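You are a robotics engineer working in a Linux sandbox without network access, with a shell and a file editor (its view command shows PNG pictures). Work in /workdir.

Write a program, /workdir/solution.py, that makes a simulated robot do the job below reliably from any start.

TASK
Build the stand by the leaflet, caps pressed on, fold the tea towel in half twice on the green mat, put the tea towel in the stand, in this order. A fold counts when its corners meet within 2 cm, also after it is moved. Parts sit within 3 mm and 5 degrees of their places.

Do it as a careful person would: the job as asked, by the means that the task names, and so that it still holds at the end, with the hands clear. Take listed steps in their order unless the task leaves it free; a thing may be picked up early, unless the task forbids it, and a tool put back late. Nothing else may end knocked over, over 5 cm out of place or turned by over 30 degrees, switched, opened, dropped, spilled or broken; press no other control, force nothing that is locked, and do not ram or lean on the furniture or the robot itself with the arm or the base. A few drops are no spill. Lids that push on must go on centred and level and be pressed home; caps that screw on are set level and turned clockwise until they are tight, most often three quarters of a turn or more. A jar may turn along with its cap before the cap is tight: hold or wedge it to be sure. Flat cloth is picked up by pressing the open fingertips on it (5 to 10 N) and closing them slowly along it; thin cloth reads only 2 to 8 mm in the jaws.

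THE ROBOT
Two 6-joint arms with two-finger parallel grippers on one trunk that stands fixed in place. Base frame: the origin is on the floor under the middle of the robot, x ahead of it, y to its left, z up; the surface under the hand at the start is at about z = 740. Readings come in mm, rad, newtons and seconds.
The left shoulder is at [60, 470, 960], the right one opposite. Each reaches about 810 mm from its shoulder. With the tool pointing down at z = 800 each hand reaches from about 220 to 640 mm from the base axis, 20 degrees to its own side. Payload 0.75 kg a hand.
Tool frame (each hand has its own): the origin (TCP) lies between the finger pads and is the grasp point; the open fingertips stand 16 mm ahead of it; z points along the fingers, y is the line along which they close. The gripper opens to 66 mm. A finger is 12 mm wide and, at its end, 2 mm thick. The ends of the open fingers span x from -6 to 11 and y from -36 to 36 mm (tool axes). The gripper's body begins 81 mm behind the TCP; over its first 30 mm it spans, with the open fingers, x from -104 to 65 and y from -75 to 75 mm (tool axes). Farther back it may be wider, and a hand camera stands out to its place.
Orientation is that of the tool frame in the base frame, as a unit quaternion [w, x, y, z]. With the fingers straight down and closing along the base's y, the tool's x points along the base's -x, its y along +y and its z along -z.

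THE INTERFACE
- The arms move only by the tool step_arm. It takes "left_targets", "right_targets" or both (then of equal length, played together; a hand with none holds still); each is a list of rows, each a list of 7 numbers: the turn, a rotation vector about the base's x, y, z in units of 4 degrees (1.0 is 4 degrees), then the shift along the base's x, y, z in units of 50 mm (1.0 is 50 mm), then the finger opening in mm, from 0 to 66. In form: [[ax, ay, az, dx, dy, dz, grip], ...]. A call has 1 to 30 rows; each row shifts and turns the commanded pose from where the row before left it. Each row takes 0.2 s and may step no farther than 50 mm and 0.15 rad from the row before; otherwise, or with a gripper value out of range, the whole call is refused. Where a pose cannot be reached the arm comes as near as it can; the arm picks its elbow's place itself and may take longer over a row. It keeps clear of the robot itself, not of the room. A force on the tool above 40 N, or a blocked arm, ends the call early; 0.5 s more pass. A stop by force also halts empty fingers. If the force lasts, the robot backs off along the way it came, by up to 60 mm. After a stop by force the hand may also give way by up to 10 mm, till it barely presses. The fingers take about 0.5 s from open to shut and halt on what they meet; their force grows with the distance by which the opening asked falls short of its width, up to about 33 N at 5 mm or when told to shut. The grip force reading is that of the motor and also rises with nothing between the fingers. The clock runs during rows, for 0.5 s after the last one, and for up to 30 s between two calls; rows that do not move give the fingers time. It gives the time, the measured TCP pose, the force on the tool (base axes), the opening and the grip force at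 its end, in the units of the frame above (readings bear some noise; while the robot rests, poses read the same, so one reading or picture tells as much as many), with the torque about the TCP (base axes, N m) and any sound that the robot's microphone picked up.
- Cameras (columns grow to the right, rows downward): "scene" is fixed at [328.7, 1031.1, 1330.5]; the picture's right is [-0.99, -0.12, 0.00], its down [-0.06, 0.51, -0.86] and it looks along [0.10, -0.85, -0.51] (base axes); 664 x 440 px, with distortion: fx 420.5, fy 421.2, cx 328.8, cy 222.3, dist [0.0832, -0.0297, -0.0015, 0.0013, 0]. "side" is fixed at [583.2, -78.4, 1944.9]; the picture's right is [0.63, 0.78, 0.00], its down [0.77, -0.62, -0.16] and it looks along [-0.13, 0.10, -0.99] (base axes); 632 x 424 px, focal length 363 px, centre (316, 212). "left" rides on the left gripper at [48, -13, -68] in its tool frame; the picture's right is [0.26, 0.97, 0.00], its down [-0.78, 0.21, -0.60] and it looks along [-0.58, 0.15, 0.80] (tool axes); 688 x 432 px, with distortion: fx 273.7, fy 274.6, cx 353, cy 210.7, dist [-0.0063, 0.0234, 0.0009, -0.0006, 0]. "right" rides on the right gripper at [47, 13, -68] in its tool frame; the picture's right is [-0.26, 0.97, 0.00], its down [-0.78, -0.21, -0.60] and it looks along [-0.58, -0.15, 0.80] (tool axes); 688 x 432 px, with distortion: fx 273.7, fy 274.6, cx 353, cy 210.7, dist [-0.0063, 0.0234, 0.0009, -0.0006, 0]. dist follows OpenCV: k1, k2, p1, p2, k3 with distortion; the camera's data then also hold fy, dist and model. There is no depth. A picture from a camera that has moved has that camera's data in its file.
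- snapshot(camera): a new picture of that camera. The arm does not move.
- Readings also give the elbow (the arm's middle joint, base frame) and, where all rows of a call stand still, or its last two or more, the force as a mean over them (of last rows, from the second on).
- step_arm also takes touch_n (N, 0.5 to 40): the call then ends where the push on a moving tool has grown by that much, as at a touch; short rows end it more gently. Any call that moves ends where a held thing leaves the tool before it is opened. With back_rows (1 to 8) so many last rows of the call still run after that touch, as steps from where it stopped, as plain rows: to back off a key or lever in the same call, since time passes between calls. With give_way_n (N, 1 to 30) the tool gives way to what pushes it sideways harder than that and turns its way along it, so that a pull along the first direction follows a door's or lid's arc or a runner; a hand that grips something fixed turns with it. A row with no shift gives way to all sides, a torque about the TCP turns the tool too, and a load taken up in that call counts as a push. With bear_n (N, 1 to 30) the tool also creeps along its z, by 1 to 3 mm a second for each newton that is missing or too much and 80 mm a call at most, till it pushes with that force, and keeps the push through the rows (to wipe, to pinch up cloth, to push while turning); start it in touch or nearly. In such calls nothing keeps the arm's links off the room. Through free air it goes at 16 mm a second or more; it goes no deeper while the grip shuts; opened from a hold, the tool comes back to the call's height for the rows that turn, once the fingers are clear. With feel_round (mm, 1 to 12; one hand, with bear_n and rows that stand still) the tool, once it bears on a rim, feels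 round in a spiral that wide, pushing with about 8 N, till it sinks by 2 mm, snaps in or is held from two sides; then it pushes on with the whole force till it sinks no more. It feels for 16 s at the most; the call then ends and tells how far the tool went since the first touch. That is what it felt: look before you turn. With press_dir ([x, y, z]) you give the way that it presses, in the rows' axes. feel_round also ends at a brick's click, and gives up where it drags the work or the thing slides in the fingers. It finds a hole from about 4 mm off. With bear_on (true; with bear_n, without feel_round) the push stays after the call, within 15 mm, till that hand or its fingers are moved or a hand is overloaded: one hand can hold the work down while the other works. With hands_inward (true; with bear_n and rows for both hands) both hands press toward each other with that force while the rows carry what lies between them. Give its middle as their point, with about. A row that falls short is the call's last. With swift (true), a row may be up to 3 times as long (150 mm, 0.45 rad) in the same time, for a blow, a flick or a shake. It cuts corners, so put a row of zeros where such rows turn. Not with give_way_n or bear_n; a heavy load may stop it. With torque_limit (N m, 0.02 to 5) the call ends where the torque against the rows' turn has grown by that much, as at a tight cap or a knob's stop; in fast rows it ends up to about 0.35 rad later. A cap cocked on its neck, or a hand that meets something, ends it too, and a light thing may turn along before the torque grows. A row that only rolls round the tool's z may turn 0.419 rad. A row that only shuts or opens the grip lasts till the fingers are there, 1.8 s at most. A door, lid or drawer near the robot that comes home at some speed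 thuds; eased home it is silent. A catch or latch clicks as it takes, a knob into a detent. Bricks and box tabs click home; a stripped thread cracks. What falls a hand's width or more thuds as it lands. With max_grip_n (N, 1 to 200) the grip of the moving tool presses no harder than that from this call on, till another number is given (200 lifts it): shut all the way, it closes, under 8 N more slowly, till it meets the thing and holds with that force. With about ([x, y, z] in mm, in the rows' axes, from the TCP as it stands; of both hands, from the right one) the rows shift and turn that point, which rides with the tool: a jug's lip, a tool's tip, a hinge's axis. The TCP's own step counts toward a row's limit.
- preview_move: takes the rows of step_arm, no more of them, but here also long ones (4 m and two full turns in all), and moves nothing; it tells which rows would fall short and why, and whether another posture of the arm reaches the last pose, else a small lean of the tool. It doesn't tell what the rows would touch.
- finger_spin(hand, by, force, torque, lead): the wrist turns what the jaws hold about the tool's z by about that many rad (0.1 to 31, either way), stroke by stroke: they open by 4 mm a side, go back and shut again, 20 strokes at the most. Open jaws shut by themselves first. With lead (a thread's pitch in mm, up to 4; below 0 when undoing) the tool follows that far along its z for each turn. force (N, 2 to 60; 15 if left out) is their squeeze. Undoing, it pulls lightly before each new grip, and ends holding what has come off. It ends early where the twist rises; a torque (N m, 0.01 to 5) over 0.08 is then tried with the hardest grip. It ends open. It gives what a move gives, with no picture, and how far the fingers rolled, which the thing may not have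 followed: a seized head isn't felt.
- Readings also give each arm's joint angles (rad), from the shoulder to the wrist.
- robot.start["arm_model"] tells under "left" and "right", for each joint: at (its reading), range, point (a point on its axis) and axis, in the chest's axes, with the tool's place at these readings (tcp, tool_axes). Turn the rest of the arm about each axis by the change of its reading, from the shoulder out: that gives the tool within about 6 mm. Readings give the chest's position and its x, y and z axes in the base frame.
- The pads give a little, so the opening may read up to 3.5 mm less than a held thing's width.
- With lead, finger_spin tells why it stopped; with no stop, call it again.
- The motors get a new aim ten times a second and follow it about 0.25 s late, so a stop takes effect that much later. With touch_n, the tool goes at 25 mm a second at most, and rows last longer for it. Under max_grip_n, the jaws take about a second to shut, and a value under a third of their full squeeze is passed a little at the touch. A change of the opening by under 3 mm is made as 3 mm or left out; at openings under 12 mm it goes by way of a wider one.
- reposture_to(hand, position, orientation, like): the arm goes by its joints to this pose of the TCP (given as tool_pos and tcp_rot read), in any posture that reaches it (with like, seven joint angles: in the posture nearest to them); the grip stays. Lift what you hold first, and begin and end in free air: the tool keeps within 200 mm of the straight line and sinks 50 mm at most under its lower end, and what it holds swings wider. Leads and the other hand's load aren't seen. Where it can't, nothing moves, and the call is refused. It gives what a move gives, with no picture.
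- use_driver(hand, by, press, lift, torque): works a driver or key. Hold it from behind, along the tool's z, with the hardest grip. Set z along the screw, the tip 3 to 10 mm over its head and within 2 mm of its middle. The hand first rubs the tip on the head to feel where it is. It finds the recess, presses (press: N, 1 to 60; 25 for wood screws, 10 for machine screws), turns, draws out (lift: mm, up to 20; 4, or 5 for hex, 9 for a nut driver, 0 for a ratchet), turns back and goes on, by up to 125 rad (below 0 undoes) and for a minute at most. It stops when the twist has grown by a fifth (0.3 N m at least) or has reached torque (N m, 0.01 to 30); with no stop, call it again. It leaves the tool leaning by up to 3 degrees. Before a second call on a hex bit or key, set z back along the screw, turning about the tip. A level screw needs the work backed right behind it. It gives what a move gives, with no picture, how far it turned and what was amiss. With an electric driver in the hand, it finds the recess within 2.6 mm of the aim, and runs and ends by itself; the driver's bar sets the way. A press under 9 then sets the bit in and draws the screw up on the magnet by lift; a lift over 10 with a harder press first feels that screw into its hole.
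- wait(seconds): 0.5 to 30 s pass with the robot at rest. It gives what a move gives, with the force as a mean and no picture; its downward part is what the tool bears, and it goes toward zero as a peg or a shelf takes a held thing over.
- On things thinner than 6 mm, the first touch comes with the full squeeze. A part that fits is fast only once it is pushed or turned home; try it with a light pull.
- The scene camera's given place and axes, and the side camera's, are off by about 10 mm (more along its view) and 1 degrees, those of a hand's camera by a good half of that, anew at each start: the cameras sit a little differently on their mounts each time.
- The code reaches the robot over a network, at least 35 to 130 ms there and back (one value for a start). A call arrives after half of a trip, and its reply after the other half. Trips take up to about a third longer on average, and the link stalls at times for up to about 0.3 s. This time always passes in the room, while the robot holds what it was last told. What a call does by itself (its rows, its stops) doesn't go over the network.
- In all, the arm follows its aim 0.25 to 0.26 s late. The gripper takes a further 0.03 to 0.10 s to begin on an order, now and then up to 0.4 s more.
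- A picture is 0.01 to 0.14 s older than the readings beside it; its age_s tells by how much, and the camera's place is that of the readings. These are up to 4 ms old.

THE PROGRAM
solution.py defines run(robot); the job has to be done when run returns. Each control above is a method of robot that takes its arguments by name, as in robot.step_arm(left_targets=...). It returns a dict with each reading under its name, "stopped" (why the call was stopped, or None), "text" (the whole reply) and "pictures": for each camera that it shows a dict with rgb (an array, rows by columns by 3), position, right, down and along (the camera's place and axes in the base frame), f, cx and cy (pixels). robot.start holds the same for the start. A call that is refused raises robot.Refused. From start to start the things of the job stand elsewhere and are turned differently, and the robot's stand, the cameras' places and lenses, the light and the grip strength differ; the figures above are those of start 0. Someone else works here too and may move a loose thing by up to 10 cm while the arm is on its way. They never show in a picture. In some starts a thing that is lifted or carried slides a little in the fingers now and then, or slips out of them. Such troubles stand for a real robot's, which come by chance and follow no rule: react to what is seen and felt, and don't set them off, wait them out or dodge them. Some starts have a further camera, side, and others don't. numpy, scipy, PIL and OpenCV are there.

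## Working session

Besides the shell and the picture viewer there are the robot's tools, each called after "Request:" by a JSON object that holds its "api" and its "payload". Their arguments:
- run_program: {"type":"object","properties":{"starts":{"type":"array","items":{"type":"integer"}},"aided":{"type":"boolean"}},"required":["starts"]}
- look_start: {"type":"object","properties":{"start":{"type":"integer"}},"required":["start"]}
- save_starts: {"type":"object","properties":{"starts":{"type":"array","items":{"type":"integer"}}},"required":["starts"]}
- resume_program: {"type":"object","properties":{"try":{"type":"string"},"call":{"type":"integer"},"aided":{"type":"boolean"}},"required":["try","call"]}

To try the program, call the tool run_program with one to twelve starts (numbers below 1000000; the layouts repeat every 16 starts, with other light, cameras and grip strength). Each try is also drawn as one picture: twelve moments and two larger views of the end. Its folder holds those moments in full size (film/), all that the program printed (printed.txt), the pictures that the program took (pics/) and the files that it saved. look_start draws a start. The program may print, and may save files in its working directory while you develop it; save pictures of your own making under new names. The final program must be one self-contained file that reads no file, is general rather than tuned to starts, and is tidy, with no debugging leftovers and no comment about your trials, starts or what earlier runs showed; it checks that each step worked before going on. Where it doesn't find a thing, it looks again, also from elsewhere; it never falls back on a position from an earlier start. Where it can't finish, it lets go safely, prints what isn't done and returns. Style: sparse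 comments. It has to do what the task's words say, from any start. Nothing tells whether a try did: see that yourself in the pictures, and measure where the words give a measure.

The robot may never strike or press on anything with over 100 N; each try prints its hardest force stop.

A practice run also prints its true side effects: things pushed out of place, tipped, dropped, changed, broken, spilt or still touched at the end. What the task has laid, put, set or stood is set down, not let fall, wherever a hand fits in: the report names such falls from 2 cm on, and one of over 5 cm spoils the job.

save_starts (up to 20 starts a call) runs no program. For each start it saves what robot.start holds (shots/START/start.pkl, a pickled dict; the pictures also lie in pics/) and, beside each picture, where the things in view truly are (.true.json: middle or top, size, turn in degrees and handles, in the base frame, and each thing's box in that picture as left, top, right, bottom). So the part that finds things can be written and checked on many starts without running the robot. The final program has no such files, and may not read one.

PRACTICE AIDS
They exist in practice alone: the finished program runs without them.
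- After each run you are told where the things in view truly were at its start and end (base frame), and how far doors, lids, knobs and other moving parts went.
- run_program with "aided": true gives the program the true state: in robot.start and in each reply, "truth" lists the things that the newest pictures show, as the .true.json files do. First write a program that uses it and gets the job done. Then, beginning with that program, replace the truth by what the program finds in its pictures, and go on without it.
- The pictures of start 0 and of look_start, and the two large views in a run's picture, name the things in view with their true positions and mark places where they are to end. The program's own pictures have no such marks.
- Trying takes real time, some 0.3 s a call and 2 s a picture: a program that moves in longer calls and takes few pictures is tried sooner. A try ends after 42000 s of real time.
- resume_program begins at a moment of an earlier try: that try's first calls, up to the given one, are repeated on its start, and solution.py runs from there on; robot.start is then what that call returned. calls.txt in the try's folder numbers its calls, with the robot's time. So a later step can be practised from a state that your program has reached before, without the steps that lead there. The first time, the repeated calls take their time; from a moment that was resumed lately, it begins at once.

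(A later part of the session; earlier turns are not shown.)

```bash
cd /workdir && python3 - <<'E'
exec(open('dev/ed.py').read())
between('src/e_find.py','def black_outline(shot, strip):','def passing(','''def black_patch(shot, strip):
    """The largest black patch along strip, without the shadows, which are lighter or thin, and the rays to its outline."""
    near = shot.cover([list(itertools.product((-150, 150), (-50, 50), (-35, 70)))], strip)
    limit = 1.3 * np.median(np.append(shot.smooth.max(2)[near * black_in(shot) > 0], 0))
    black = cv2.morphologyEx(near * black_in(shot, limit), cv2.MORPH_OPEN, np.ones((7, 7)))
    outline = max(cv2.findContours(black, cv2.RETR_EXTERNAL, cv2.CHAIN_APPROX_NONE)[0], key=cv2.contourArea)[::3, 0]
    free = cv2.erode(near * shot.clear, np.ones((7, 7))).T[tuple(outline.T)] > 0
    return cv2.fillPoly(0 * black, [outline.copy()], 1), shot.rays(outline)[free]


''')
between('src/e_find.py','def board_pose(shots, strip):','def squared(held):','''def board_pose(shots, strip):
    """The pose of the price board, however it lies along strip, and how well it fits."""
    blobs, outlines = zip(*(black_patch(shot, strip) for shot in shots))

    def pose_of(change):
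        return nudge(strip, change) @ frame(-SIGN_TOP / 2 * UP)

    def misses(change):
        back = inverse(pose_of(change))
        return np.concatenate([passing(BOARD.shape.blocks, apply(back, shot.camera[:3, 3]), rays @ back[:3, :3].T)
                               for shot, rays in zip(shots, outlines)]) + 0.8

    changes = [least_squares(misses, [0, 0, 0, roll, 0, 0], loss='soft_l1', f_scale=2).x for roll in range(-100, 101, 50)]
    poses = [pose_of(least_squares(misses, change, loss='cauchy').x) for change in changes]
    say('   board', np.array([overlap(BOARD.shape.corners, pose, shots, blobs) for pose in poses]), np.array(changes)[:, 3])  #dev
    return max(((pose, overlap(BOARD.shape.corners, pose, shots, blobs)) for pose in poses), key=lambda option: option[1])


''')
between('src/e_find.py','def match(solids, pose, shots, blobs, steps):','    blobs, best = [blob','''def overlap(solids, pose, shots, blobs):
    masks = [shot.cover(solids, pose) & shot.clear for shot in shots]
    both = sum(cv2.countNonZero(mask & blob) for mask, blob in zip(masks, blobs))
    return both / max(sum(map(cv2.countNonZero, [*masks, *blobs])) - both, 1)


def match(solids, pose, shots, blobs, steps):
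    """Moves pose along x, y, z and about z until its outlines best cover the blobs; returns it and the overlap."""
''')
sub('src/e_find.py',('''            score, option = max(((overlap(option), option) for option in [pose] + options), key=lambda pair: pair[0])
''','''            scored = [(overlap(solids, option, shots, blobs), option) for option in [pose] + options]
            score, option = max(scored, key=lambda pair: pair[0])
'''))
s=open('src/e_find.py').read().replace('def overlap(solids','def overlap_of(solids').replace('overlap(BOARD','overlap_of(BOARD').replace('(overlap(solids','(overlap_of(solids')
open('src/e_find.py','w').write(s)

sub('src/g_build.py',
('FLAT_VIEWS, FALLEN_VIEWS = ((190, 9, 9), (250, 9, 20), (330, 22, 15)), ((260, 24, 5), (330, 24, 15))','FLAT_VIEWS, ROUND_VIEWS = ((190, 9, 9), (250, 9, 20), (330, 22, 15)), ((250, 14, 28), (250, 14, 4), (250, 14, -20))'),
('for view in FALLEN_VIEWS if bar is FALLEN else TIPPED_VIEWS','for view in TIPPED_VIEWS'),
('''                if bar in (BOARD, FALLEN):
                    found = [find_board(shots[-1], bar, guess)]''','''                if bar is BOARD:
                    found = [find_board(shots[-1], guess)]'''),
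('width = self.grasp(arm, grip, 22 if bar is BOARD else','width = self.grasp(arm, grip, 22 + 40 * abs(pose[2, 1]) if bar is BOARD else'),
('''            tipped = self.troubled and self.tipped_slat(bar, shots)
''','''            tipped = self.troubled and not any(slat[0] is bar and is_stray(*slat[1:]) for slat in self.slats) and self.tipped_slat(bar, shots)
'''),
('(merit < 0.75, pose[1, 3] > 130, norm(pose','(not is_stray(pose, merit), merit < 0.75, pose[1, 3] > 130, norm(pose'),
('''def holds_on_edge(arm):''','''def is_stray(pose, merit):
    return pose[1, 3] < 130 and merit > 0.62


def holds_on_edge(arm):'''),
)
between('src/g_build.py','    def stand_board_up(self):',"        self.travel(left, shifted(tool, -90",'''    def locate_board(self):
        """The pose of the price board, wherever and however it lies; its y points up rather than down."""
        arm = self.right
        strip = black_strip(self.survey(arm, ((380, -110, 8), *RIGHT_VIEWS, (430, -560, 5))), RIGHT_SIDE[0], (820, 180))
        for _ in range(3):
            middle = strip[:3, 3]
            shots = [self.look(arm, middle, handy(arm, middle, bearing(strip[:, 1])), *view) for view in ROUND_VIEWS]
            pose, overlap = board_pose(shots, strip)
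            strip = frame(apply(pose, SIGN_TOP / 2 * UP), rz(bearing(pose[:, 0])))
            say('BOARD', strip[:3, 3], float(deg(bearing(pose[:, 0]))), pose[2, :3], overlap, [t for t in self.truth or [] if 'price' in t['name']])  #dev
            if overlap > 0.6 and norm((strip[:3, 3] - middle)[:2]) < 20:
                return pose if pose[2, 1] > 0 else pose @ HALF_TURN
        raise Trouble('the price board was not found')

    def stand_board_up(self):
        """Finds the price board after a trouble and sees to it that it stands on a level spot."""
        arm = self.right
        for _ in range(3):
            pose = self.locate_board()
            if pose[2, 2] > 0.994:
                self.board = frame(pose[:3, 3], rz(bearing(pose[:, 0])))
                return
            if pose[2, 2] > 0.7:
                held = self.take(arm, BOARD, pose)
                self.board = frame(self.swap, rz(-np.sign(held[0, 0]) * np.pi / 2))
                self.put(arm, held, self.board, CARRY['right'] + 25)
                return
            pose = frame(apply(pose, SIGN_TOP / 2 * UP), along(pose[:3, 0]) @ rx(np.pi / 2)) @ frame(-SIGN_TOP / 2 * UP)
            foot, top = (self.walled(apply(pose, [[-45, 0, z] for z in lane])) for lane in ((-5, -20), (58, 73)))
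            if foot == top or apply(pose, EDGE_GRIP)[2] > BASE + SLATS_TOP - 2:
                break
            self.shove(arm, apply(pose, [0, 3, 20]), (foot - top) * 35 * pose[:3, 2])
        self.turn_board(pose)

    def walled(self, points):
        """1 if one of the points lies over a wall of the stand, else 0."""
        outside = (np.abs(apply(inverse(self.stand), points)[:, :2]) - [DOWEL_X, DOWEL_Y]).max(1)
        return int(np.abs(outside).min() < 14)

    def turn_board(self, pose):
        """The right hand holds the fallen price board up by its edges for the left one to take by its faces."""
        left, right = self.arms
        tips = apply(pose, EDGE_GRIP)
        on_base = (np.abs(apply(inverse(self.stand), tips)[:2]) < [DOWEL_X, DOWEL_Y]).all()
        tips[2] = max(tips[2], (BASE if on_base else TABLE) + 1.5)
        if not 47 < self.grasp(right, leaned(right, tip_pose(tips, handy(right, tips, bearing(pose[:, 0]))), tips), OPEN) < 56:
            self.let_go(right)
            raise Trouble('the right hand missed the fallen price board')
        aloft = frame(ROOMY + 160 * UP, rz(np.pi - 0.4) @ rx(np.pi / 4)) @ frame([0, SLAT_WIDTH / 2, -SLAT_HEIGHT / 2])
        grip = tip_pose(SIGN_GRIP * UP, np.pi)
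        tool = aloft @ grip
        self.travel(right, aloft @ inverse(pose) @ right.pose)
''')
sub('src/g_build.py',('PECKS = np','EDGE_GRIP = np.array([-45.0, -7.0, SIGN_TOP / 2])\nPECKS = np'))
sub('src/e_find.py',('''            along = unit(holes[1] - holes[0])
            yield frame(holes.mean(0), rz(bearing(along)) @ ry(-np.arcsin(along[2]))) @ frame(-SLAT_HEIGHT * UP)''','''            yield frame(holes.mean(0), axes_along(holes[1] - holes[0])) @ frame(-SLAT_HEIGHT * UP)'''))
sub('src/g_build.py',('along(pose[:3, 0]) @ rx','axes_along(pose[:3, 0]) @ rx'))
sub('src/a_geom.py',('def at_height(point, z):','''def axes_along(way):
    """Axes with x along way and y level."""
    return rz(bearing(way)) @ ry(-np.arcsin(unit(way)[2]))


def at_height(point, z):'''))
E
cd dev; python3 t152.py; python3 - <<'E'
from lib import *
old=frame(ROOMY + 160 * UP, rz(-0.4) @ rx(np.pi / 4)) @ frame([0, -SLAT_HEIGHT / 2, SLAT_WIDTH / 2], rz(np.pi) @ rx(np.pi / 2))
new=frame(ROOMY + 160 * UP, rz(np.pi - 0.4) @ rx(np.pi / 4)) @ frame([0, SLAT_WIDTH / 2, -SLAT_HEIGHT / 2])
print(np.abs(old-new).max())
E
sed -n '/def turn_board/,/def bring_near/p' ../src/g_build.py; sed -n '/def clear_base/,/def [a-b,d-z]/p' ../src/h_towel.py
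```

```text
[ 373.51 -394.06  772.     13.82]
   board [0.41 0.27 0.46 0.41 0.48] [-142.21  -66.79   10.23   40.06   99.12]
[ 367.39 -396.58  775.85   18.04] [-0.26  0.93 -0.27] 0.4807591964518654 0.7868013381958008
[ 517.05 -643.32  772.      9.46]
   board [0.55 0.77 0.87 0.63 0.85] [-92.21 -57.63  -9.28  30.74 114.07]
[ 504.73 -655.97  755.77    6.47] [-0.07 -0.16  0.98] 0.8659953524399691 1.5547070503234863
[{'name': 'price board', 'centre': [516.0, -643.0, 766.0], 'size': [220.0, 18.0, 53.0], 'yaw': -170.0, 'tilt': 0, 'foot_top_z': [740.0, 793.0]}]
1.6653345369377348e-16
    def turn_board(self, pose):
        """The right hand holds the fallen price board up by its edges for the left one to take by its faces."""
        left, right = self.arms
        tips = apply(pose, EDGE_GRIP)
        on_base = (np.abs(apply(inverse(self.stand), tips)[:2]) < [DOWEL_X, DOWEL_Y]).all()
        tips[2] = max(tips[2], (BASE if on_base else TABLE) + 1.5)
        if not 47 < self.grasp(right, leaned(right, tip_pose(tips, handy(right, tips, bearing(pose[:, 0]))), tips), OPEN) < 56:
            self.let_go(right)
            raise Trouble('the right hand missed the fallen price board')
        aloft = frame(ROOMY + 160 * UP, rz(np.pi - 0.4) @ rx(np.pi / 4)) @ frame([0, SLAT_WIDTH / 2, -SLAT_HEIGHT / 2])
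        grip = tip_pose(SIGN_GRIP * UP, np.pi)
        tool = aloft @ grip
        self.travel(right, aloft @ inverse(pose) @ right.pose)
        self.travel(left, shifted(tool, -90 * tool[:3, 2]), opening=40)
        self.move(left, tool, speed=50)
        self.settle(left, right, within=1.5)
        self.shoot(left); peek(self, 'handover')  #dev
        if not 4.5 < self.jaws(left, 0) < 11:
            self.let_go(left, OPEN)
            raise Trouble('the left hand missed the price board')
        say('HANDOVER', left.opening, right.opening, left.force, right.force)  #dev
        self.let_go(right)
        self.rest(right)
        self.board = frame(self.swap, ACROSS)
        self.put(left, inverse(grip), self.board, CARRY['left'])
        self.rest(left)
        self.board = self.measure(right, BOARD, self.board)

    def bring_near(self, arm, bar, pose):
    def clear_base(self):
        """Parks the price board. A towel that reaches onto the base may cling to it, and is held down meanwhile."""
        self.survey_stand()
        clings = (np.abs(apply(inverse(self.free_towel()) @ self.stand, [0, 113, 0])[:2]) < TOWEL + 3).all()
        if clings:
            spot = at_height(apply(self.stand, [0, 225, 0]), CLOTH)
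            heading = self.left.natural_heading(spot)
            spot -= max(norm((spot - self.left.shoulder)[:2]) - 680, 0) * toward(heading)
            self.hold_down(self.left, over(self.left, spot, heading, rad(10)))
        self.park_board(24 if clings else 2)
        peek(self, 'parked')  #dev
        self.move(self.left, raised(self.left.pose, 15), speed=60)
        self.free_hands()

    def free_towel(self):
```

```bash
cd /workdir && python3 - <<'E'
exec(open('dev/ed.py').read())
sub('src/g_build.py',('''        if self.board is not None:
            self.stand_board_up()
        arm, shots = self.right''','''        arm, shots = self.right'''),
('''            tipped = self.troubled and not any(slat[0] is bar and is_stray(*slat[1:]) for slat in self.slats) and self.tipped_slat(bar, shots)
''','''            strayed = any(kind is bar and is_stray(pose, merit) for kind, pose, merit in self.slats)
            tipped = self.troubled and not strayed and self.tipped_slat(bar, shots)
'''))
sub('src/h_towel.py',('''        clings = (np.abs(apply(inverse(self.free_towel()) @ self.stand, [0, 113, 0])[:2]) < TOWEL + 3).all()
        if clings:
''','''        clings = (np.abs(apply(inverse(self.free_towel()) @ self.stand, [0, 113, 0])[:2]) < TOWEL + 3).all()
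        if self.board is not None:
            self.rest(self.left)
            self.stand_board_up()
        elif clings:
'''))
E
sed -n '/def free_towel/,/def hold_down/p' src/h_towel.py | head -50
cat > dev/e69.py <<'E'
class Dropper(Job):
    plan = {}
    def let_slip(self, pose):
        arm = self.right
        self.travel(arm, pose, height=pose[2, 3])
        self.jaws(arm, 45, 3); self.jaws(arm, 0)
        self.move(arm, leaned(arm, raised(arm.goal, 60)))
        peek(self, 'dropped')
        say('DROPPED', len(self.built), apply(inverse(self.stand), pose[:3, 3]), [(t['name'][:5], apply(inverse(self.stand), t['centre']).round(), round(t['yaw'] - deg(bearing(self.stand[:, 0]))), t.get('tilt')) for t in self.truth or [] if ('t slat' in t['name'] or 'g slat' in t['name'] or 'price' in t['name']) and t['centre'][1] < 130 and (t.get('tilt') or 'price' in t['name'] or not self.walled([t['centre']]))])
        raise Trouble('dropped for a test')
    def mount(self, bar, spot, held, before):
        share = self.plan.pop(len(self.built), None)
        if share is not None:
            arm = self.right
            tool = self.stand @ spot @ inverse(held)
            if tool[:3, 0] @ toward(handy(arm, tool[:3, 3], heading_of(tool))) > 0: spot = spot @ HALF_TURN
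            a = raised(self.stand @ spot, WOOD_TOP + 30 - spot[2, 3]) @ inverse(held)
            b = frame(at_height(arm.goal[:3, 3], a[2, 3] - 8), arm.goal[:3, :3])
            self.let_slip(blend(a, b, share))
        return super().mount(bar, spot, held, before)
    def drop_board(self, park, rng):
        arm = self.right
        pose = self.measure(arm, BOARD, self.board)
        held = self.take(arm, BOARD, pose)
        a = tool_pose(at_height(park[:3, 3], CLEAR), handy(arm, park[:3, 3], bearing(park[:, 0])))
        b = view_pose(arm, apply(self.stand, [-100, 60, 0]), bearing(self.stand[:, 0]) - 0.2, 230, 12, 16)
        p = apply(self.stand, [DOWEL_X, 0, 135]); c = tool_pose(p, handy(arm, p, bearing(self.stand[:, 1])))
        u = rng.uniform(0.1, 1.8)
        self.let_slip(blend(a, b, u) if u < 1 else blend(b, c, u - 1))
def run(robot):
    try:
        job = Dropper(robot)
        rng = np.random.default_rng(start_number())
        job.plan = {int(k): rng.uniform(0.05, 0.65) for k in (rng.integers(1, 5), rng.integers(5, 8))}
        job.work(job.steps()[:11])
        park = job.board
        for k in range(3):
            job.attempt(lambda: job.drop_board(park, rng)); job.free_hands()
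            for _ in range(3):
                job.attempt(job.measure_stand)
                t = job.attempt(job.stand_board_up) or job.attempt(lambda: job.measure(job.right, BOARD, job.board))
                job.free_hands()
                if t is None: break
            say('RECOVERED' if t is None else 'LOST', k)
            if t: break
            checkpoint(job, 'board')
        say('END', job.calls, job.clock)
    except Exception:
        say(traceback.format_exc())
E
python3 dev/build.py dev/devtools.py dev/e69.py; df -h /workdir | tail -1
```

```text
    def free_towel(self):
        """Frees the far corners; returns the towel's pose."""
        for _ in range(3):
            view = self.look_over_mat()
            towel, _ = view.whole(TOWEL)
            peek(self, 'towel')  #dev
            if not any(self.free_corner(arm, view, towel) for arm in self.arms):
                return towel
        raise Trouble('a corner of the towel is caught')

    def free_corner(self, arm, view, towel):
        """Pulls the far corner on the arm's side out from under the leaflet or the tray; returns whether it had to."""
        corner = towel @ frame([TOWEL[0], arm.side * TOWEL[1], 0])
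        beyond, beside = view.covered(corner, arm.side)
        say('   covered', arm.side, beyond, beside)  #dev
        if beside < 22:
            return False
        if beyond > beside:
            self.pry(arm, corner @ frame([-30, -arm.side * 20, 0]))
        x, way = (-60, [-40, 0, 0]) if beyond > beside else (70, [0, -arm.side * 75, 0])
        self.slide([towel, towel, towel @ frame(way)], {hand: np.array([x, hand.side * 160, 0]) for hand in self.arms}, 6)
        return True

    def pry(self, arm, spot):
        """Spreads the fingers: one draws the cloth at spot back along its x, the other keeps what is beyond from following."""
        point, out, widths = spot[:3, 3], spot[:3, 0], np.linspace(12, OPEN, 15)
        upright = tip_pose(np.zeros(3), handy(arm, point, bearing(spot[:, 1])))
        pose = leaned(arm, frame(point, spin(-rad(12) * spot[:3, 1])) @ upright, point, 0.2)
        apart, push = pose[:3, 1] * np.sign(pose[:3, 1] @ out), {arm: -6 * UP}
        poses = [shifted(pose, width / 2 * apart - max(width - 34, 0) * out) for width in widths]
        self.travel(arm, shifted(poses[0], -100 * pose[:3, 2]), raised(poses[0], 14), opening=widths[0])
        self.settle(arm, within=2)
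        self.move(arm, poses[0], speed=30)
        self.move_together({arm: poses[:1] * 2}, speed=0, push=push)
        say('PRY', tips(arm) - apply(arm.goal, TIP * UP), float(deg(np.arccos(-pose[2, 2])))); self.shoot(arm)  #dev
        self.move_together({arm: poses[1:]}, speed=0, grips={arm: OPEN}, push=push)
        say('PRY', tips(arm) - apply(arm.goal, TIP * UP)); self.shoot(arm)  #dev
        self.move(arm, shifted(arm.pose, -20 * pose[:3, 2]), shifted(poses[-1], -100 * pose[:3, 2]), speed=80)
        self.rest(arm)

    def pinch_corner(self, arm, towel):
        """Pinches up the far corner on the arm's side; returns the hand's pitch and how far the corner is ahead of it."""
        guess = towel @ frame([TOWEL[0], arm.side * TOWEL[1], 0])
        for distance, reach in ((210, 40), (280, 70)):
            shot = self.look(arm, apply(guess, [-25, -arm.side * 25, 0]), 0, distance, 13, 12)
            corner, share = self.cloth([shot]).corner(guess, arm.side, (50, 50), reach)
            say('CORNER', arm.name, corner[:3, 3], float(deg(bearing(corner[:, 0]))), float(share))  #dev
            if share > 0.6:
                break
        if share < 0.4:
/dev/vda        252G   17G   65G  21% /
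```

Request:
{"api": "run_program", "payload": {"starts": [400,401,402,403,404,405,406,407,408,409,412,414], "aided": true}}

```text
start 400: the program ran to its end; ended at 1546 s after 932 calls; force stops 0; side effects: none; picture: runs/161_start400/film.png
truly, at the start (base frame, mm): stand middle [499.0, -344.0, 779.0], turned -98.0 degrees; long slat middle [328.0, 432.0, 754.0], turned -87.0 degrees; long slat middle [371.0, 435.0, 754.0], turned -87.0 degrees; long slat middle [414.0, 437.0, 754.0], turned -87.0 degrees; long slat middle [457.0, 440.0, 754.0], turned -87.0 degrees; short slat middle [497.0, 482.0, 754.0], turned -87.0 degrees; short slat middle [540.0, 484.0, 754.0], turned -87.0 degrees; short slat middle [583.0, 486.0, 754.0], turned -87.0 degrees; short slat middle [628.0, 520.0, 754.0], turned 86.0 degrees; price board middle [499.0, -344.0, 778.0], turned -98.0 degrees; dowel cap middle [514.0, 295.0, 758.0], turned -160.0 degrees; dowel cap middle [628.0, 310.0, 758.0], turned -46.0 degrees; tea towel middle [433.0, 32.0, 741.0], its own corners [[327.0, 261.0, 741.0], [262.0, -134.0, 733.0], [532.0, -190.0, 741.0], [599.0, 205.0, 741.0]], 100% lying open; green mat top [485.0, 30.0, 740.0], turned -90.0 degrees; stand top [499.0, -344.0, 752.0], turned -98.0 degrees
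truly, at the end (base frame, mm): stand middle [495.0, -345.0, 779.0], turned -97.0 degrees; long slat middle [483.0, -444.0, 757.0], turned 173.0 degrees; long slat middle [509.0, -245.0, 757.0], turned 173.0 degrees; long slat middle [483.0, -443.0, 779.0], turned 173.0 degrees; long slat middle [509.0, -245.0, 779.0], turned 173.0 degrees; short slat middle [624.0, -362.0, 768.0], turned -97.0 degrees; short slat middle [366.0, -328.0, 768.0], turned -97.0 degrees; short slat middle [625.0, -362.0, 790.0], turned -97.0 degrees; short slat middle [365.0, -328.0, 790.0], turned 83.0 degrees; price board middle [423.0, -337.0, 809.0], turned 178.0 degrees; dowel cap middle [514.0, 295.0, 758.0], turned -160.0 degrees; dowel cap middle [628.0, 310.0, 758.0], turned -46.0 degrees; tea towel middle [496.0, 35.0, 741.0], its own corners [[351.0, 243.0, 741.0], [358.0, -159.0, 741.0], [633.0, -165.0, 741.0], [627.0, 232.0, 741.0]], 100% lying open; green mat top [485.0, 30.0, 740.0], turned -90.0 degrees; slat board middle [478.0, 441.0, 744.0], turned -87.0 degrees

start 401: the program ran to its end; ended at 1936 s after 1229 calls; force stops 1, the hardest at 48 N; side effects: none; picture: runs/161_start401/film.png
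truly, at the start (base frame, mm): stand middle [416.0, -447.0, 779.0], turned -88.0 degrees; long slat middle [296.0, 313.0, 755.0], turned -88.0 degrees; long slat middle [339.0, 314.0, 755.0], turned -88.0 degrees; long slat middle [381.0, 316.0, 755.0], turned -88.0 degrees; long slat middle [424.0, 317.0, 755.0], turned -88.0 degrees; short slat middle [466.0, 358.0, 755.0], turned -88.0 degrees; short slat middle [746.0, 321.0, 745.0], turned 77.0 degrees; short slat middle [554.0, 219.0, 755.0], turned -89.0 degrees; short slat middle [638.0, 433.0, 745.0], turned -80.0 degrees; price board middle [416.0, -447.0, 778.0], turned -88.0 degrees; dowel cap middle [470.0, 206.0, 759.0], turned -132.0 degrees; dowel cap middle [596.0, 245.0, 759.0], turned -10.0 degrees; tea towel middle [420.0, -58.0, 741.0], its own corners [[224.0, 101.0, 741.0], [339.0, -283.0, 741.0], [607.0, -213.0, 741.0], [492.0, 171.0, 740.0]], 100% lying open; green mat top [435.0, -70.0, 740.0], turned -90.0 degrees; stand top [416.0, -447.0, 752.0], turned -88.0 degrees; slat board middle [446.0, 317.0, 745.0], turned -88.0 degrees
truly, at the end (base frame, mm): stand middle [416.0, -448.0, 779.0], turned -88.0 degrees; long slat middle [420.0, -547.0, 757.0], turned -178.0 degrees; long slat middle [412.0, -347.0, 757.0], turned -178.0 degrees; long slat middle [420.0, -548.0, 779.0], turned -178.0 degrees; long slat middle [412.0, -347.0, 779.0], turned -178.0 degrees; short slat middle [545.0, -444.0, 768.0], turned -88.0 degrees; short slat middle [286.0, -417.0, 787.0], turned 82.0 degrees; short slat middle [286.0, -453.0, 768.0], turned -88.0 degrees; short slat middle [546.0, -444.0, 790.0], turned -88.0 degrees; price board middle [375.0, -465.0, 776.0], turned -153.0 degrees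; dowel cap middle [467.0, 204.0, 758.0], turned -133.0 degrees; dowel cap middle [594.0, 242.0, 758.0], turned -11.0 degrees; tea towel middle [452.0, -65.0, 741.0], its own corners [[295.0, 127.0, 741.0], [330.0, -270.0, 741.0], [602.0, -245.0, 741.0], [568.0, 140.0, 741.0]], 100% lying open; green mat top [435.0, -70.0, 740.0], turned -90.0 degrees; stand top [416.0, -448.0, 752.0], turned -88.0 degrees; slat board middle [444.0, 316.0, 744.0], turned -89.0 degrees
Stopped at part 8 of the stand: no short slat was found. Not done: part 8 of the stand.

start 402: the program ran to its end; ended at 1739 s after 1028 calls; force stops 0; side effects: none; picture: runs/161_start402/film.png
truly, at the start (base frame, mm): stand middle [503.0, -452.0, 779.0], turned -92.0 degrees; long slat middle [317.0, 219.0, 754.0], turned 80.0 degrees; long slat middle [376.0, 346.0, 754.0], turned -91.0 degrees; long slat middle [419.0, 346.0, 754.0], turned -91.0 degrees; long slat middle [462.0, 345.0, 754.0], turned -91.0 degrees; short slat middle [505.0, 384.0, 754.0], turned -91.0 degrees; short slat middle [548.0, 384.0, 754.0], turned -91.0 degrees; short slat middle [628.0, 419.0, 754.0], turned -96.0 degrees; short slat middle [716.0, 313.0, 745.0], turned 92.0 degrees; price board middle [503.0, -452.0, 778.0], turned -92.0 degrees; dowel cap middle [547.0, 194.0, 758.0], turned 164.0 degrees; dowel cap middle [609.0, 207.0, 758.0], turned 115.0 degrees; tea towel middle [490.0, -91.0, 741.0], its own corners [[287.0, 60.0, 741.0], [418.0, -320.0, 741.0], [683.0, -240.0, 745.0], [553.0, 140.0, 741.0]], 100% lying open; green mat top [485.0, -70.0, 740.0], turned -90.0 degrees; stand top [503.0, -452.0, 752.0], turned -92.0 degrees; slat board middle [483.0, 345.0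, 744.0], turned -91.0 degrees
truly, at the end (base frame, mm): stand middle [498.0, -453.0, 779.0], turned -92.0 degrees; long slat middle [502.0, -353.0, 757.0], turned -2.0 degrees; long slat middle [495.0, -553.0, 757.0], turned 178.0 degrees; long slat middle [494.0, -553.0, 779.0], turned 178.0 degrees; long slat middle [502.0, -353.0, 779.0], turned 178.0 degrees; short slat middle [628.0, -458.0, 768.0], turned -92.0 degrees; short slat middle [368.0, -448.0, 768.0], turned -92.0 degrees; short slat middle [628.0, -459.0, 790.0], turned -92.0 degrees; short slat middle [367.0, -448.0, 790.0], turned 88.0 degrees; price board middle [479.0, -605.0, 766.0], turned 176.0 degrees; dowel cap middle [547.0, 193.0, 758.0], turned 164.0 degrees; dowel cap middle [609.0, 206.0, 758.0], turned 115.0 degrees; tea towel middle [504.0, -63.0, 741.0], its own corners [[346.0, 127.0, 741.0], [381.0, -268.0, 741.0], [650.0, -248.0, 741.0], [621.0, 146.0, 741.0]], 100% lying open; green mat top [485.0, -70.0, 740.0], turned -90.0 degrees; stand top [498.0, -453.0, 752.0], turned -92.0 degrees; slat board middle [483.0, 345.0, 744.0], turned -91.0 degrees

start 403: the program ran to its end; ended at 2097 s after 1236 calls; force stops 0; side effects: none; picture: runs/161_start403/film.png
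truly, at the start (base frame, mm): stand middle [405.0, -316.0, 779.0], turned -94.0 degrees; long slat middle [285.0, 445.0, 754.0], turned -90.0 degrees; long slat middle [328.0, 445.0, 754.0], turned -90.0 degrees; long slat middle [370.0, 445.0, 754.0], turned -90.0 degrees; long slat middle [413.0, 445.0, 754.0], turned -90.0 degrees; short slat middle [456.0, 485.0, 754.0], turned -90.0 degrees; short slat middle [499.0, 485.0, 754.0], turned -90.0 degrees; short slat middle [542.0, 485.0, 754.0], turned -90.0 degrees; short slat middle [620.0, 514.0, 751.0], turned -103.0 degrees; price board middle [405.0, -316.0, 778.0], turned -94.0 degrees; dowel cap middle [459.0, 288.0, 758.0], turned 162.0 degrees; dowel cap middle [674.0, 353.0, 749.0], turned -136.0 degrees; tea towel middle [377.0, 69.0, 740.0], its own corners [[295.0, 304.0, 760.0], [210.0, -77.0, 705.0], [453.0, -161.0, 741.0], [559.0, 225.0, 741.0]], 100% lying open; green mat top [435.0, 30.0, 740.0], turned -90.0 degrees; stand top [405.0, -316.0, 752.0], turned -94.0 degrees; slat board middle [435.0, 445.0, 744.0], turned -90.0 degrees
truly, at the end (base frame, mm): stand middle [405.0, -318.0, 779.0], turned -93.0 degrees; long slat middle [410.0, -217.0, 757.0], turned 177.0 degrees; long slat middle [400.0, -417.0, 757.0], turned 177.0 degrees; long slat middle [411.0, -217.0, 779.0], turned 177.0 degrees; long slat middle [400.0, -418.0, 779.0], turned 177.0 degrees; short slat middle [534.0, -325.0, 768.0], turned -93.0 degrees; short slat middle [274.0, -310.0, 768.0], turned -93.0 degrees; short slat middle [534.0, -325.0, 790.0], turned -93.0 degrees; short slat middle [275.0, -310.0, 790.0], turned 87.0 degrees; price board middle [444.0, -303.0, 797.0], turned -127.0 degrees; dowel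 cap middle [459.0, 288.0, 758.0], turned 162.0 degrees; dowel cap middle [674.0, 353.0, 749.0], turned -136.0 degrees; tea towel middle [448.0, 58.0, 741.0], its own corners [[309.0, 268.0, 741.0], [306.0, -131.0, 741.0], [578.0, -146.0, 741.0], [585.0, 248.0, 741.0]], 100% lying open; green mat top [435.0, 30.0, 740.0], turned -90.0 degrees; stand top [405.0, -318.0, 752.0], turned -93.0 degrees; slat board middle [435.0, 445.0, 744.0], turned -90.0 degrees

start 404: the program ran to its end; ended at 2318 s after 1518 calls; force stops 0; side effects: none; picture: runs/161_start404/film.png
truly, at the start (base frame, mm): stand middle [430.0, -313.0, 779.0], turned -94.0 degrees; long slat middle [283.0, 462.0, 754.0], turned -87.0 degrees; long slat middle [326.0, 464.0, 754.0], turned -87.0 degrees; long slat middle [368.0, 467.0, 754.0], turned -87.0 degrees; long slat middle [411.0, 469.0, 754.0], turned -87.0 degrees; short slat middle [452.0, 511.0, 754.0], turned -87.0 degrees; short slat middle [494.0, 514.0, 754.0], turned -87.0 degrees; short slat middle [537.0, 516.0, 754.0], turned -87.0 degrees; short slat middle [580.0, 518.0, 754.0], turned -87.0 degrees; price board middle [430.0, -313.0, 778.0], turned -94.0 degrees; dowel cap middle [518.0, 356.0, 758.0], turned 86.0 degrees; dowel cap middle [741.0, 383.0, 749.0], turned -113.0 degrees; tea towel middle [420.0, 69.0, 741.0], its own corners [[259.0, 263.0, 741.0], [296.0, -135.0, 741.0], [572.0, -121.0, 741.0], [535.0, 279.0, 741.0]], 100% lying open; green mat top [435.0, 30.0, 740.0], turned -90.0 degrees; stand top [430.0, -313.0, 752.0], turned -94.0 degrees; slat board middle [433.0, 470.0, 744.0], turned -87.0 degrees
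truly, at the end (base frame, mm): stand middle [429.0, -313.0, 779.0], turned -94.0 degrees; long slat middle [422.0, -412.0, 757.0], turned 176.0 degrees; long slat middle [437.0, -212.0, 757.0], turned 176.0 degrees; long slat middle [373.0, -276.0, 776.0], turned -154.0 degrees; long slat middle [423.0, -412.0, 779.0], turned 176.0 degrees; short slat middle [559.0, -322.0, 768.0], turned -94.0 degrees; short slat middle [300.0, -303.0, 768.0], turned -94.0 degrees; short slat middle [537.0, 516.0, 754.0], turned -87.0 degrees; short slat middle [580.0, 518.0, 754.0], turned -87.0 degrees; price board middle [337.0, -253.0, 803.0], turned -176.0 degrees; dowel cap middle [518.0, 356.0, 758.0], turned 86.0 degrees; dowel cap middle [741.0, 383.0, 749.0], turned -113.0 degrees; tea towel middle [447.0, 63.0, 741.0], its own corners [[302.0, 268.0, 741.0], [310.0, -132.0, 741.0], [584.0, -136.0, 741.0], [576.0, 264.0, 741.0]], 100% lying open; green mat top [435.0, 30.0, 740.0], turned -90.0 degrees; stand top [429.0, -313.0, 752.0], turned -94.0 degrees; slat board middle [433.0, 470.0, 744.0], turned -87.0 degrees
Stopped at part 6 of the stand: no long slat was found. Not done: part 6 of the stand, part 7 of the stand, part 8 of the stand.

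start 405: the program ran to its end; ended at 1666 s after 984 calls; force stops 0; side effects: none; picture: runs/161_start405/film.png
truly, at the start (base frame, mm): stand middle [500.0, -488.0, 779.0], turned -97.0 degrees; long slat middle [338.0, 315.0, 754.0], turned -89.0 degrees; long slat middle [380.0, 316.0, 754.0], turned -89.0 degrees; long slat middle [423.0, 316.0, 754.0], turned -89.0 degrees; long slat middle [466.0, 317.0, 754.0], turned -89.0 degrees; short slat middle [508.0, 357.0, 754.0], turned -89.0 degrees; short slat middle [551.0, 358.0, 754.0], turned -89.0 degrees; short slat middle [594.0, 358.0, 754.0], turned -89.0 degrees; short slat middle [723.0, 323.0, 751.0], turned 159.0 degrees; price board middle [500.0, -488.0, 778.0], turned -97.0 degrees; dowel cap middle [534.0, 192.0, 758.0], turned -89.0 degrees; dowel cap middle [708.0, 175.0, 749.0], turned 138.0 degrees; tea towel middle [446.0, -78.0, 741.0], its own corners [[371.0, 160.0, 753.0], [257.0, -220.0, 727.0], [515.0, -311.0, 741.0], [633.0, 72.0, 741.0]], 100% lying open; green mat top [485.0, -120.0, 740.0], turned -90.0 degrees; stand top [500.0, -488.0, 752.0], turned -97.0 degrees; slat board middle [488.0, 317.0, 744.0], turned -89.0 degrees
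truly, at the end (base frame, mm): stand middle [497.0, -489.0, 779.0], turned -97.0 degrees; long slat middle [485.0, -588.0, 757.0], turned 173.0 degrees; long slat middle [509.0, -390.0, 757.0], turned 173.0 degrees; long slat middle [485.0, -588.0, 779.0], turned 173.0 degrees; long slat middle [509.0, -389.0, 779.0], turned 173.0 degrees; short slat middle [625.0, -504.0, 768.0], turned -97.0 degrees; short slat middle [367.0, -473.0, 768.0], turned -97.0 degrees; short slat middle [625.0, -504.0, 790.0], turned -97.0 degrees; short slat middle [367.0, -473.0, 790.0], turned 83.0 degrees; price board middle [328.0, -37.0, 766.0], turned -90.0 degrees; dowel cap middle [534.0, 192.0, 758.0], turned -89.0 degrees; dowel cap middle [708.0, 175.0, 749.0], turned 138.0 degrees; tea towel middle [497.0, -99.0, 741.0], its own corners [[357.0, 110.0, 741.0], [356.0, -289.0, 741.0], [629.0, -303.0, 741.0], [631.0, 93.0, 741.0]], 100% lying open; green mat top [485.0, -120.0, 740.0], turned -90.0 degrees; stand top [497.0, -489.0, 752.0], turned -97.0 degrees; slat board middle [488.0, 317.0, 744.0], turned -89.0 degrees

start 406: the program ran to its end; ended at 1942 s after 1225 calls; force stops 0; side effects: none; picture: runs/161_start406/film.png
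truly, at the start (base frame, mm): stand middle [431.0, -323.0, 779.0], turned -76.0 degrees; long slat middle [296.0, 456.0, 754.0], turned -89.0 degrees; long slat middle [339.0, 457.0, 754.0], turned -89.0 degrees; long slat middle [382.0, 378.0, 754.0], turned 90.0 degrees; long slat middle [424.0, 458.0, 754.0], turned -89.0 degrees; short slat middle [467.0, 499.0, 754.0], turned -89.0 degrees; short slat middle [513.0, 545.0, 754.0], turned 90.0 degrees; short slat middle [552.0, 500.0, 754.0], turned -89.0 degrees; short slat middle [674.0, 524.0, 745.0], turned 80.0 degrees; price board middle [431.0, -323.0, 778.0], turned -76.0 degrees; dowel cap middle [503.0, 283.0, 751.0], turned 13.0 degrees; dowel cap middle [606.0, 349.0, 758.0], turned -93.0 degrees; tea towel middle [361.0, 25.0, 740.0], its own corners [[247.0, 251.0, 741.0], [213.0, -147.0, 708.0], [467.0, -194.0, 741.0], [520.0, 204.0, 741.0]], 100% lying open; green mat top [435.0, 30.0, 740.0], turned -90.0 degrees; stand top [431.0, -323.0, 752.0], turned -76.0 degrees; slat board middle [446.0, 459.0, 744.0], turned -89.0 degrees
truly, at the end (base frame, mm): stand middle [429.0, -324.0, 779.0], turned -76.0 degrees; long slat middle [454.0, -420.0, 757.0], turned -166.0 degrees; long slat middle [406.0, -226.0, 757.0], turned -166.0 degrees; long slat middle [435.0, -380.0, 779.0], turned 21.0 degrees; long slat middle [453.0, -421.0, 779.0], turned -166.0 degrees; short slat middle [555.0, -294.0, 768.0], turned -76.0 degrees; short slat middle [303.0, -354.0, 768.0], turned 104.0 degrees; short slat middle [552.0, 500.0, 754.0], turned -89.0 degrees; short slat middle [674.0, 524.0, 745.0], turned 80.0 degrees; price board middle [333.0, -306.0, 796.0], turned -159.0 degrees; dowel cap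 middle [503.0, 283.0, 751.0], turned 13.0 degrees; dowel cap middle [606.0, 349.0, 758.0], turned -93.0 degrees; tea towel middle [442.0, 46.0, 741.0], its own corners [[293.0, 249.0, 741.0], [308.0, -152.0, 741.0], [583.0, -151.0, 741.0], [569.0, 245.0, 741.0]], 100% lying open; green mat top [435.0, 30.0, 740.0], turned -90.0 degrees; stand top [429.0, -324.0, 752.0], turned -76.0 degrees; slat board middle [446.0, 459.0, 744.0], turned -89.0 degrees
Stopped at part 6 of the stand: no long slat was found. Not done: part 6 of the stand, part 7 of the stand, part 8 of the stand.

start 407: the program ran to its end; ended at 1475 s after 885 calls; force stops 0; side effects: none; picture: runs/161_start407/film.png
truly, at the start (base frame, mm): stand middle [449.0, -460.0, 779.0], turned -70.0 degrees; long slat middle [282.0, 308.0, 754.0], turned -89.0 degrees; long slat middle [325.0, 309.0, 754.0], turned -89.0 degrees; long slat middle [368.0, 309.0, 754.0], turned -89.0 degrees; long slat middle [411.0, 310.0, 754.0], turned -89.0 degrees; short slat middle [453.0, 350.0, 754.0], turned -89.0 degrees; short slat middle [496.0, 351.0, 754.0], turned -89.0 degrees; short slat middle [539.0, 351.0, 754.0], turned -89.0 degrees; short slat middle [745.0, 324.0, 745.0], turned -96.0 degrees; price board middle [449.0, -460.0, 778.0], turned -70.0 degrees; dowel cap middle [508.0, 181.0, 758.0], turned -2.0 degrees; dowel cap middle [688.0, 157.0, 749.0], turned 123.0 degrees; tea towel middle [411.0, -118.0, 741.0], its own corners [[320.0, 117.0, 741.0], [229.0, -273.0, 741.0], [496.0, -346.0, 741.0], [588.0, 44.0, 741.0]], 100% lying open; green mat top [435.0, -120.0, 740.0], turned -90.0 degrees; stand top [449.0, -460.0, 752.0], turned -70.0 degrees;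 slat board middle [432.0, 310.0, 744.0], turned -89.0 degrees
truly, at the end (base frame, mm): stand middle [447.0, -461.0, 779.0], turned -69.0 degrees; long slat middle [483.0, -554.0, 757.0], turned -159.0 degrees; long slat middle [413.0, -367.0, 757.0], turned -159.0 degrees; long slat middle [483.0, -555.0, 779.0], turned -159.0 degrees; long slat middle [413.0, -367.0, 779.0], turned -159.0 degrees; short slat middle [569.0, -415.0, 768.0], turned -69.0 degrees; short slat middle [325.0, -506.0, 768.0], turned 111.0 degrees; short slat middle [569.0, -415.0, 790.0], turned -69.0 degrees; short slat middle [325.0, -506.0, 790.0], turned 111.0 degrees; price board middle [346.0, -451.0, 813.0], turned 23.0 degrees; dowel cap middle [508.0, 181.0, 758.0], turned -2.0 degrees; dowel cap middle [688.0, 157.0, 749.0], turned 123.0 degrees; tea towel middle [446.0, -91.0, 741.0], its own corners [[302.0, 117.0, 741.0], [307.0, -280.0, 741.0], [580.0, -294.0, 741.0], [578.0, 102.0, 741.0]], 100% lying open; green mat top [435.0, -120.0, 740.0], turned -90.0 degrees; stand top [447.0, -461.0, 752.0], turned -69.0 degrees; slat board middle [432.0, 310.0, 744.0], turned -89.0 degrees

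start 408: the program ran to its end; ended at 1516 s after 912 calls; force stops 0; side effects: none; picture: runs/161_start408/film.png
truly, at the start (base frame, mm): stand middle [429.0, -386.0, 779.0], turned -69.0 degrees; long slat middle [285.0, 395.0, 754.0], turned -90.0 degrees; long slat middle [328.0, 395.0, 754.0], turned -90.0 degrees; long slat middle [731.0, 380.0, 745.0], turned 57.0 degrees; long slat middle [413.0, 395.0, 754.0], turned -90.0 degrees; short slat middle [456.0, 435.0, 754.0], turned -90.0 degrees; short slat middle [500.0, 463.0, 754.0], turned -95.0 degrees; short slat middle [542.0, 435.0, 754.0], turned -90.0 degrees; short slat middle [585.0, 435.0, 754.0], turned -90.0 degrees; price board middle [429.0, -386.0, 778.0], turned -69.0 degrees; dowel cap middle [480.0, 270.0, 758.0], turned -90.0 degrees; dowel cap middle [523.0, 274.0, 758.0], turned 10.0 degrees; tea towel middle [408.0, -51.0, 741.0], its own corners [[208.0, 103.0, 737.0], [332.0, -279.0, 741.0], [599.0, -202.0, 741.0], [474.0, 179.0, 741.0]], 100% lying open; green mat top [435.0, -20.0, 740.0], turned -90.0 degrees; stand top [429.0, -386.0, 752.0], turned -69.0 degrees; slat board middle [435.0, 395.0, 744.0], turned -90.0 degrees
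truly, at the end (base frame, mm): stand middle [426.0, -387.0, 779.0], turned -70.0 degrees; long slat middle [462.0, -481.0, 757.0], turned -160.0 degrees; long slat middle [392.0, -293.0, 757.0], turned -159.0 degrees; long slat middle [392.0, -293.0, 779.0], turned -159.0 degrees; long slat middle [461.0, -481.0, 779.0], turned -160.0 degrees; short slat middle [549.0, -341.0, 768.0], turned -70.0 degrees; short slat middle [305.0, -432.0, 768.0], turned -70.0 degrees; short slat middle [549.0, -341.0, 790.0], turned -70.0 degrees; short slat middle [305.0, -433.0, 790.0], turned -69.0 degrees; price board middle [339.0, -383.0, 811.0], turned -150.0 degrees; dowel cap middle [480.0, 270.0, 758.0], turned -90.0 degrees; dowel cap middle [523.0, 274.0, 758.0], turned 10.0 degrees; tea towel middle [448.0, -3.0, 741.0], its own corners [[303.0, 201.0, 741.0], [311.0, -200.0, 741.0], [587.0, -197.0, 741.0], [574.0, 199.0, 741.0]], 100% lying open; green mat top [435.0, -20.0, 740.0], turned -90.0 degrees; stand top [426.0, -387.0, 752.0], turned -70.0 degrees; slat board middle [435.0, 395.0, 744.0], turned -90.0 degrees

start 409: the program ran to its end; ended at 1581 s after 896 calls; force stops 0; side effects: none; picture: runs/161_start409/film.png
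truly, at the start (base frame, mm): stand middle [501.0, -383.0, 779.0], turned -77.0 degrees; long slat middle [338.0, 394.0, 754.0], turned -93.0 degrees; long slat middle [381.0, 392.0, 754.0], turned -93.0 degrees; long slat middle [423.0, 390.0, 754.0], turned -93.0 degrees; long slat middle [466.0, 388.0, 754.0], turned -93.0 degrees; short slat middle [511.0, 426.0, 754.0], turned -93.0 degrees; short slat middle [754.0, 363.0, 745.0], turned 103.0 degrees; short slat middle [596.0, 421.0, 754.0], turned -93.0 degrees; short slat middle [639.0, 419.0, 754.0], turned -93.0 degrees; price board middle [501.0, -383.0, 778.0], turned -77.0 degrees; dowel cap middle [548.0, 357.0, 758.0], turned 177.0 degrees; dowel cap middle [642.0, 241.0, 758.0], turned -170.0 degrees; tea towel middle [525.0, -4.0, 741.0], its own corners [[364.0, 190.0, 741.0], [401.0, -208.0, 741.0], [677.0, -194.0, 741.0], [640.0, 206.0, 741.0]], 100% lying open; green mat top [485.0, -20.0, 740.0], turned -90.0 degrees; stand top [501.0, -383.0, 752.0], turned -77.0 degrees; slat board middle [488.0, 387.0, 744.0], turned -93.0 degrees
truly, at the end (base frame, mm): stand middle [499.0, -384.0, 779.0], turned -76.0 degrees; long slat middle [523.0, -481.0, 757.0], turned -166.0 degrees; long slat middle [476.0, -287.0, 757.0], turned -166.0 degrees; long slat middle [524.0, -480.0, 779.0], turned -166.0 degrees; long slat middle [475.0, -286.0, 779.0], turned -166.0 degrees; short slat middle [625.0, -352.0, 768.0], turned -76.0 degrees; short slat middle [372.0, -414.0, 790.0], turned 104.0 degrees; short slat middle [372.0, -415.0, 768.0], turned -76.0 degrees; short slat middle [624.0, -353.0, 790.0], turned -76.0 degrees; price board middle [330.0, -6.0, 766.0], turned 91.0 degrees;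 dowel cap middle [548.0, 357.0, 758.0], turned 177.0 degrees; dowel cap middle [642.0, 241.0, 758.0], turned -170.0 degrees; tea towel middle [511.0, -6.0, 741.0], its own corners [[360.0, 191.0, 741.0], [384.0, -208.0, 741.0], [656.0, -198.0, 741.0], [632.0, 201.0, 741.0]], 100% lying open; green mat top [485.0, -20.0, 740.0], turned -90.0 degrees; stand top [499.0, -384.0, 752.0], turned -76.0 degrees; slat board middle [488.0, 387.0, 744.0], turned -93.0 degrees

start 412: the program ran to its end; ended at 1871 s after 1173 calls; force stops 0; side effects: stand slat7 on the floor; picture: runs/161_start412/film.png
truly, at the start (base frame, mm): stand middle [481.0, -457.0, 779.0], turned -79.0 degrees; long slat middle [315.0, 302.0, 745.0], turned 96.0 degrees; long slat middle [391.0, 348.0, 754.0], turned -82.0 degrees; long slat middle [434.0, 354.0, 754.0], turned -82.0 degrees; long slat middle [476.0, 360.0, 754.0], turned -82.0 degrees; short slat middle [513.0, 406.0, 754.0], turned -82.0 degrees; short slat middle [555.0, 412.0, 754.0], turned -82.0 degrees; short slat middle [597.0, 418.0, 754.0], turned -82.0 degrees; short slat middle [680.0, 393.0, 751.0], turned -69.0 degrees; price board middle [481.0, -457.0, 778.0], turned -79.0 degrees; dowel cap middle [575.0, 238.0, 758.0], turned -51.0 degrees; dowel cap middle [651.0, 239.0, 758.0], turned 46.0 degrees; tea towel middle [481.0, -37.0, 741.0], its own corners [[408.0, 201.0, 757.0], [288.0, -178.0, 741.0], [550.0, -270.0, 741.0], [668.0, 111.0, 741.0]], 100% lying open; green mat top [485.0, -70.0, 740.0], turned -90.0 degrees; stand top [481.0, -457.0, 752.0], turned -79.0 degrees; slat board middle [497.0, 363.0, 744.0], turned -82.0 degrees
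truly, at the end (base frame, mm): stand middle [478.0, -457.0, 779.0], turned -78.0 degrees; long slat middle [499.0, -555.0, 757.0], turned 12.0 degrees; long slat middle [458.0, -358.0, 757.0], turned -168.0 degrees; long slat middle [457.0, -358.0, 779.0], turned -168.0 degrees; long slat middle [498.0, -554.0, 779.0], turned -168.0 degrees; short slat middle [604.0, -430.0, 768.0], turned -78.0 degrees; short slat middle [350.0, -483.0, 768.0], turned 102.0 degrees; short slat middle [605.0, -431.0, 790.0], turned -79.0 degrees; short slat middle [-453.0, -721.0, 9.0], turned 93.0 degrees; price board middle [329.0, -16.0, 766.0], turned 91.0 degrees; dowel cap middle [575.0, 238.0, 758.0], turned -51.0 degrees; dowel cap middle [651.0, 239.0, 758.0], turned 46.0 degrees; tea towel middle [500.0, -46.0, 741.0], its own corners [[360.0, 164.0, 741.0], [360.0, -236.0, 741.0], [632.0, -249.0, 741.0], [634.0, 146.0, 741.0]], 100% lying open; green mat top [485.0, -70.0, 740.0], turned -90.0 degrees; stand top [478.0, -457.0, 752.0], turned -78.0 degrees; slat board middle [498.0, 363.0, 744.0], turned -82.0 degrees
Stopped at part 8 of the stand: no short slat was found. Not done: part 8 of the stand.

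start 414: the program ran to its end; ended at 1761 s after 1096 calls; force stops 0; side effects: none; picture: runs/161_start414/film.png
truly, at the start (base frame, mm): stand middle [426.0, -362.0, 779.0], turned -79.0 degrees; long slat middle [308.0, 405.0, 755.0], turned -89.0 degrees; long slat middle [351.0, 406.0, 754.0], turned -90.0 degrees; long slat middle [394.0, 351.0, 754.0], turned -89.0 degrees; long slat middle [436.0, 406.0, 754.0], turned -90.0 degrees; short slat middle [479.0, 447.0, 754.0], turned -90.0 degrees; short slat middle [521.0, 447.0, 754.0], turned -90.0 degrees; short slat middle [564.0, 448.0, 754.0], turned -90.0 degrees; short slat middle [603.0, 493.0, 754.0], turned -91.0 degrees; price board middle [426.0, -362.0, 778.0], turned -79.0 degrees; dowel cap middle [503.0, 300.0, 758.0], turned 128.0 degrees; dowel cap middle [581.0, 303.0, 758.0], turned -156.0 degrees; tea towel middle [418.0, 38.0, 741.0], its own corners [[313.0, 266.0, 750.0], [246.0, -128.0, 741.0], [517.0, -184.0, 741.0], [583.0, 211.0, 741.0]], 100% lying open; green mat top [435.0, -20.0, 740.0], turned -90.0 degrees; stand top [426.0, -362.0, 752.0], turned -79.0 degrees; slat board middle [458.0, 407.0, 744.0], turned -90.0 degrees
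truly, at the end (base frame, mm): stand middle [425.0, -363.0, 779.0], turned -79.0 degrees; long slat middle [445.0, -462.0, 757.0], turned -169.0 degrees; long slat middle [406.0, -264.0, 757.0], turned -169.0 degrees; long slat middle [406.0, -265.0, 779.0], turned -169.0 degrees; long slat middle [444.0, -461.0, 779.0], turned -169.0 degrees; short slat middle [552.0, -339.0, 768.0], turned -79.0 degrees; short slat middle [297.0, -388.0, 768.0], turned -79.0 degrees; short slat middle [542.0, -165.0, 773.0], turned -114.0 degrees; short slat middle [603.0, 493.0, 754.0], turned -91.0 degrees; price board middle [326.0, -337.0, 796.0], turned -164.0 degrees; dowel cap middle [503.0, 300.0, 758.0], turned 128.0 degrees; dowel cap middle [581.0, 303.0, 758.0], turned -156.0 degrees; tea towel middle [510.0, 22.0, 743.0], its own corners [[314.0, 173.0, 741.0], [458.0, -170.0, 741.0], [631.0, -167.0, 741.0], [585.0, 224.0, 741.0]], 82% lying open; green mat top [435.0, -20.0, 740.0], turned -90.0 degrees; stand top [425.0, -363.0, 752.0], turned -79.0 degrees; slat board middle [458.0, 407.0, 744.0], turned -90.0 degrees
Stopped at part 7 of the stand: the right hand missed a tipped short slat. Not done: part 7 of the stand, part 8 of the stand.
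```

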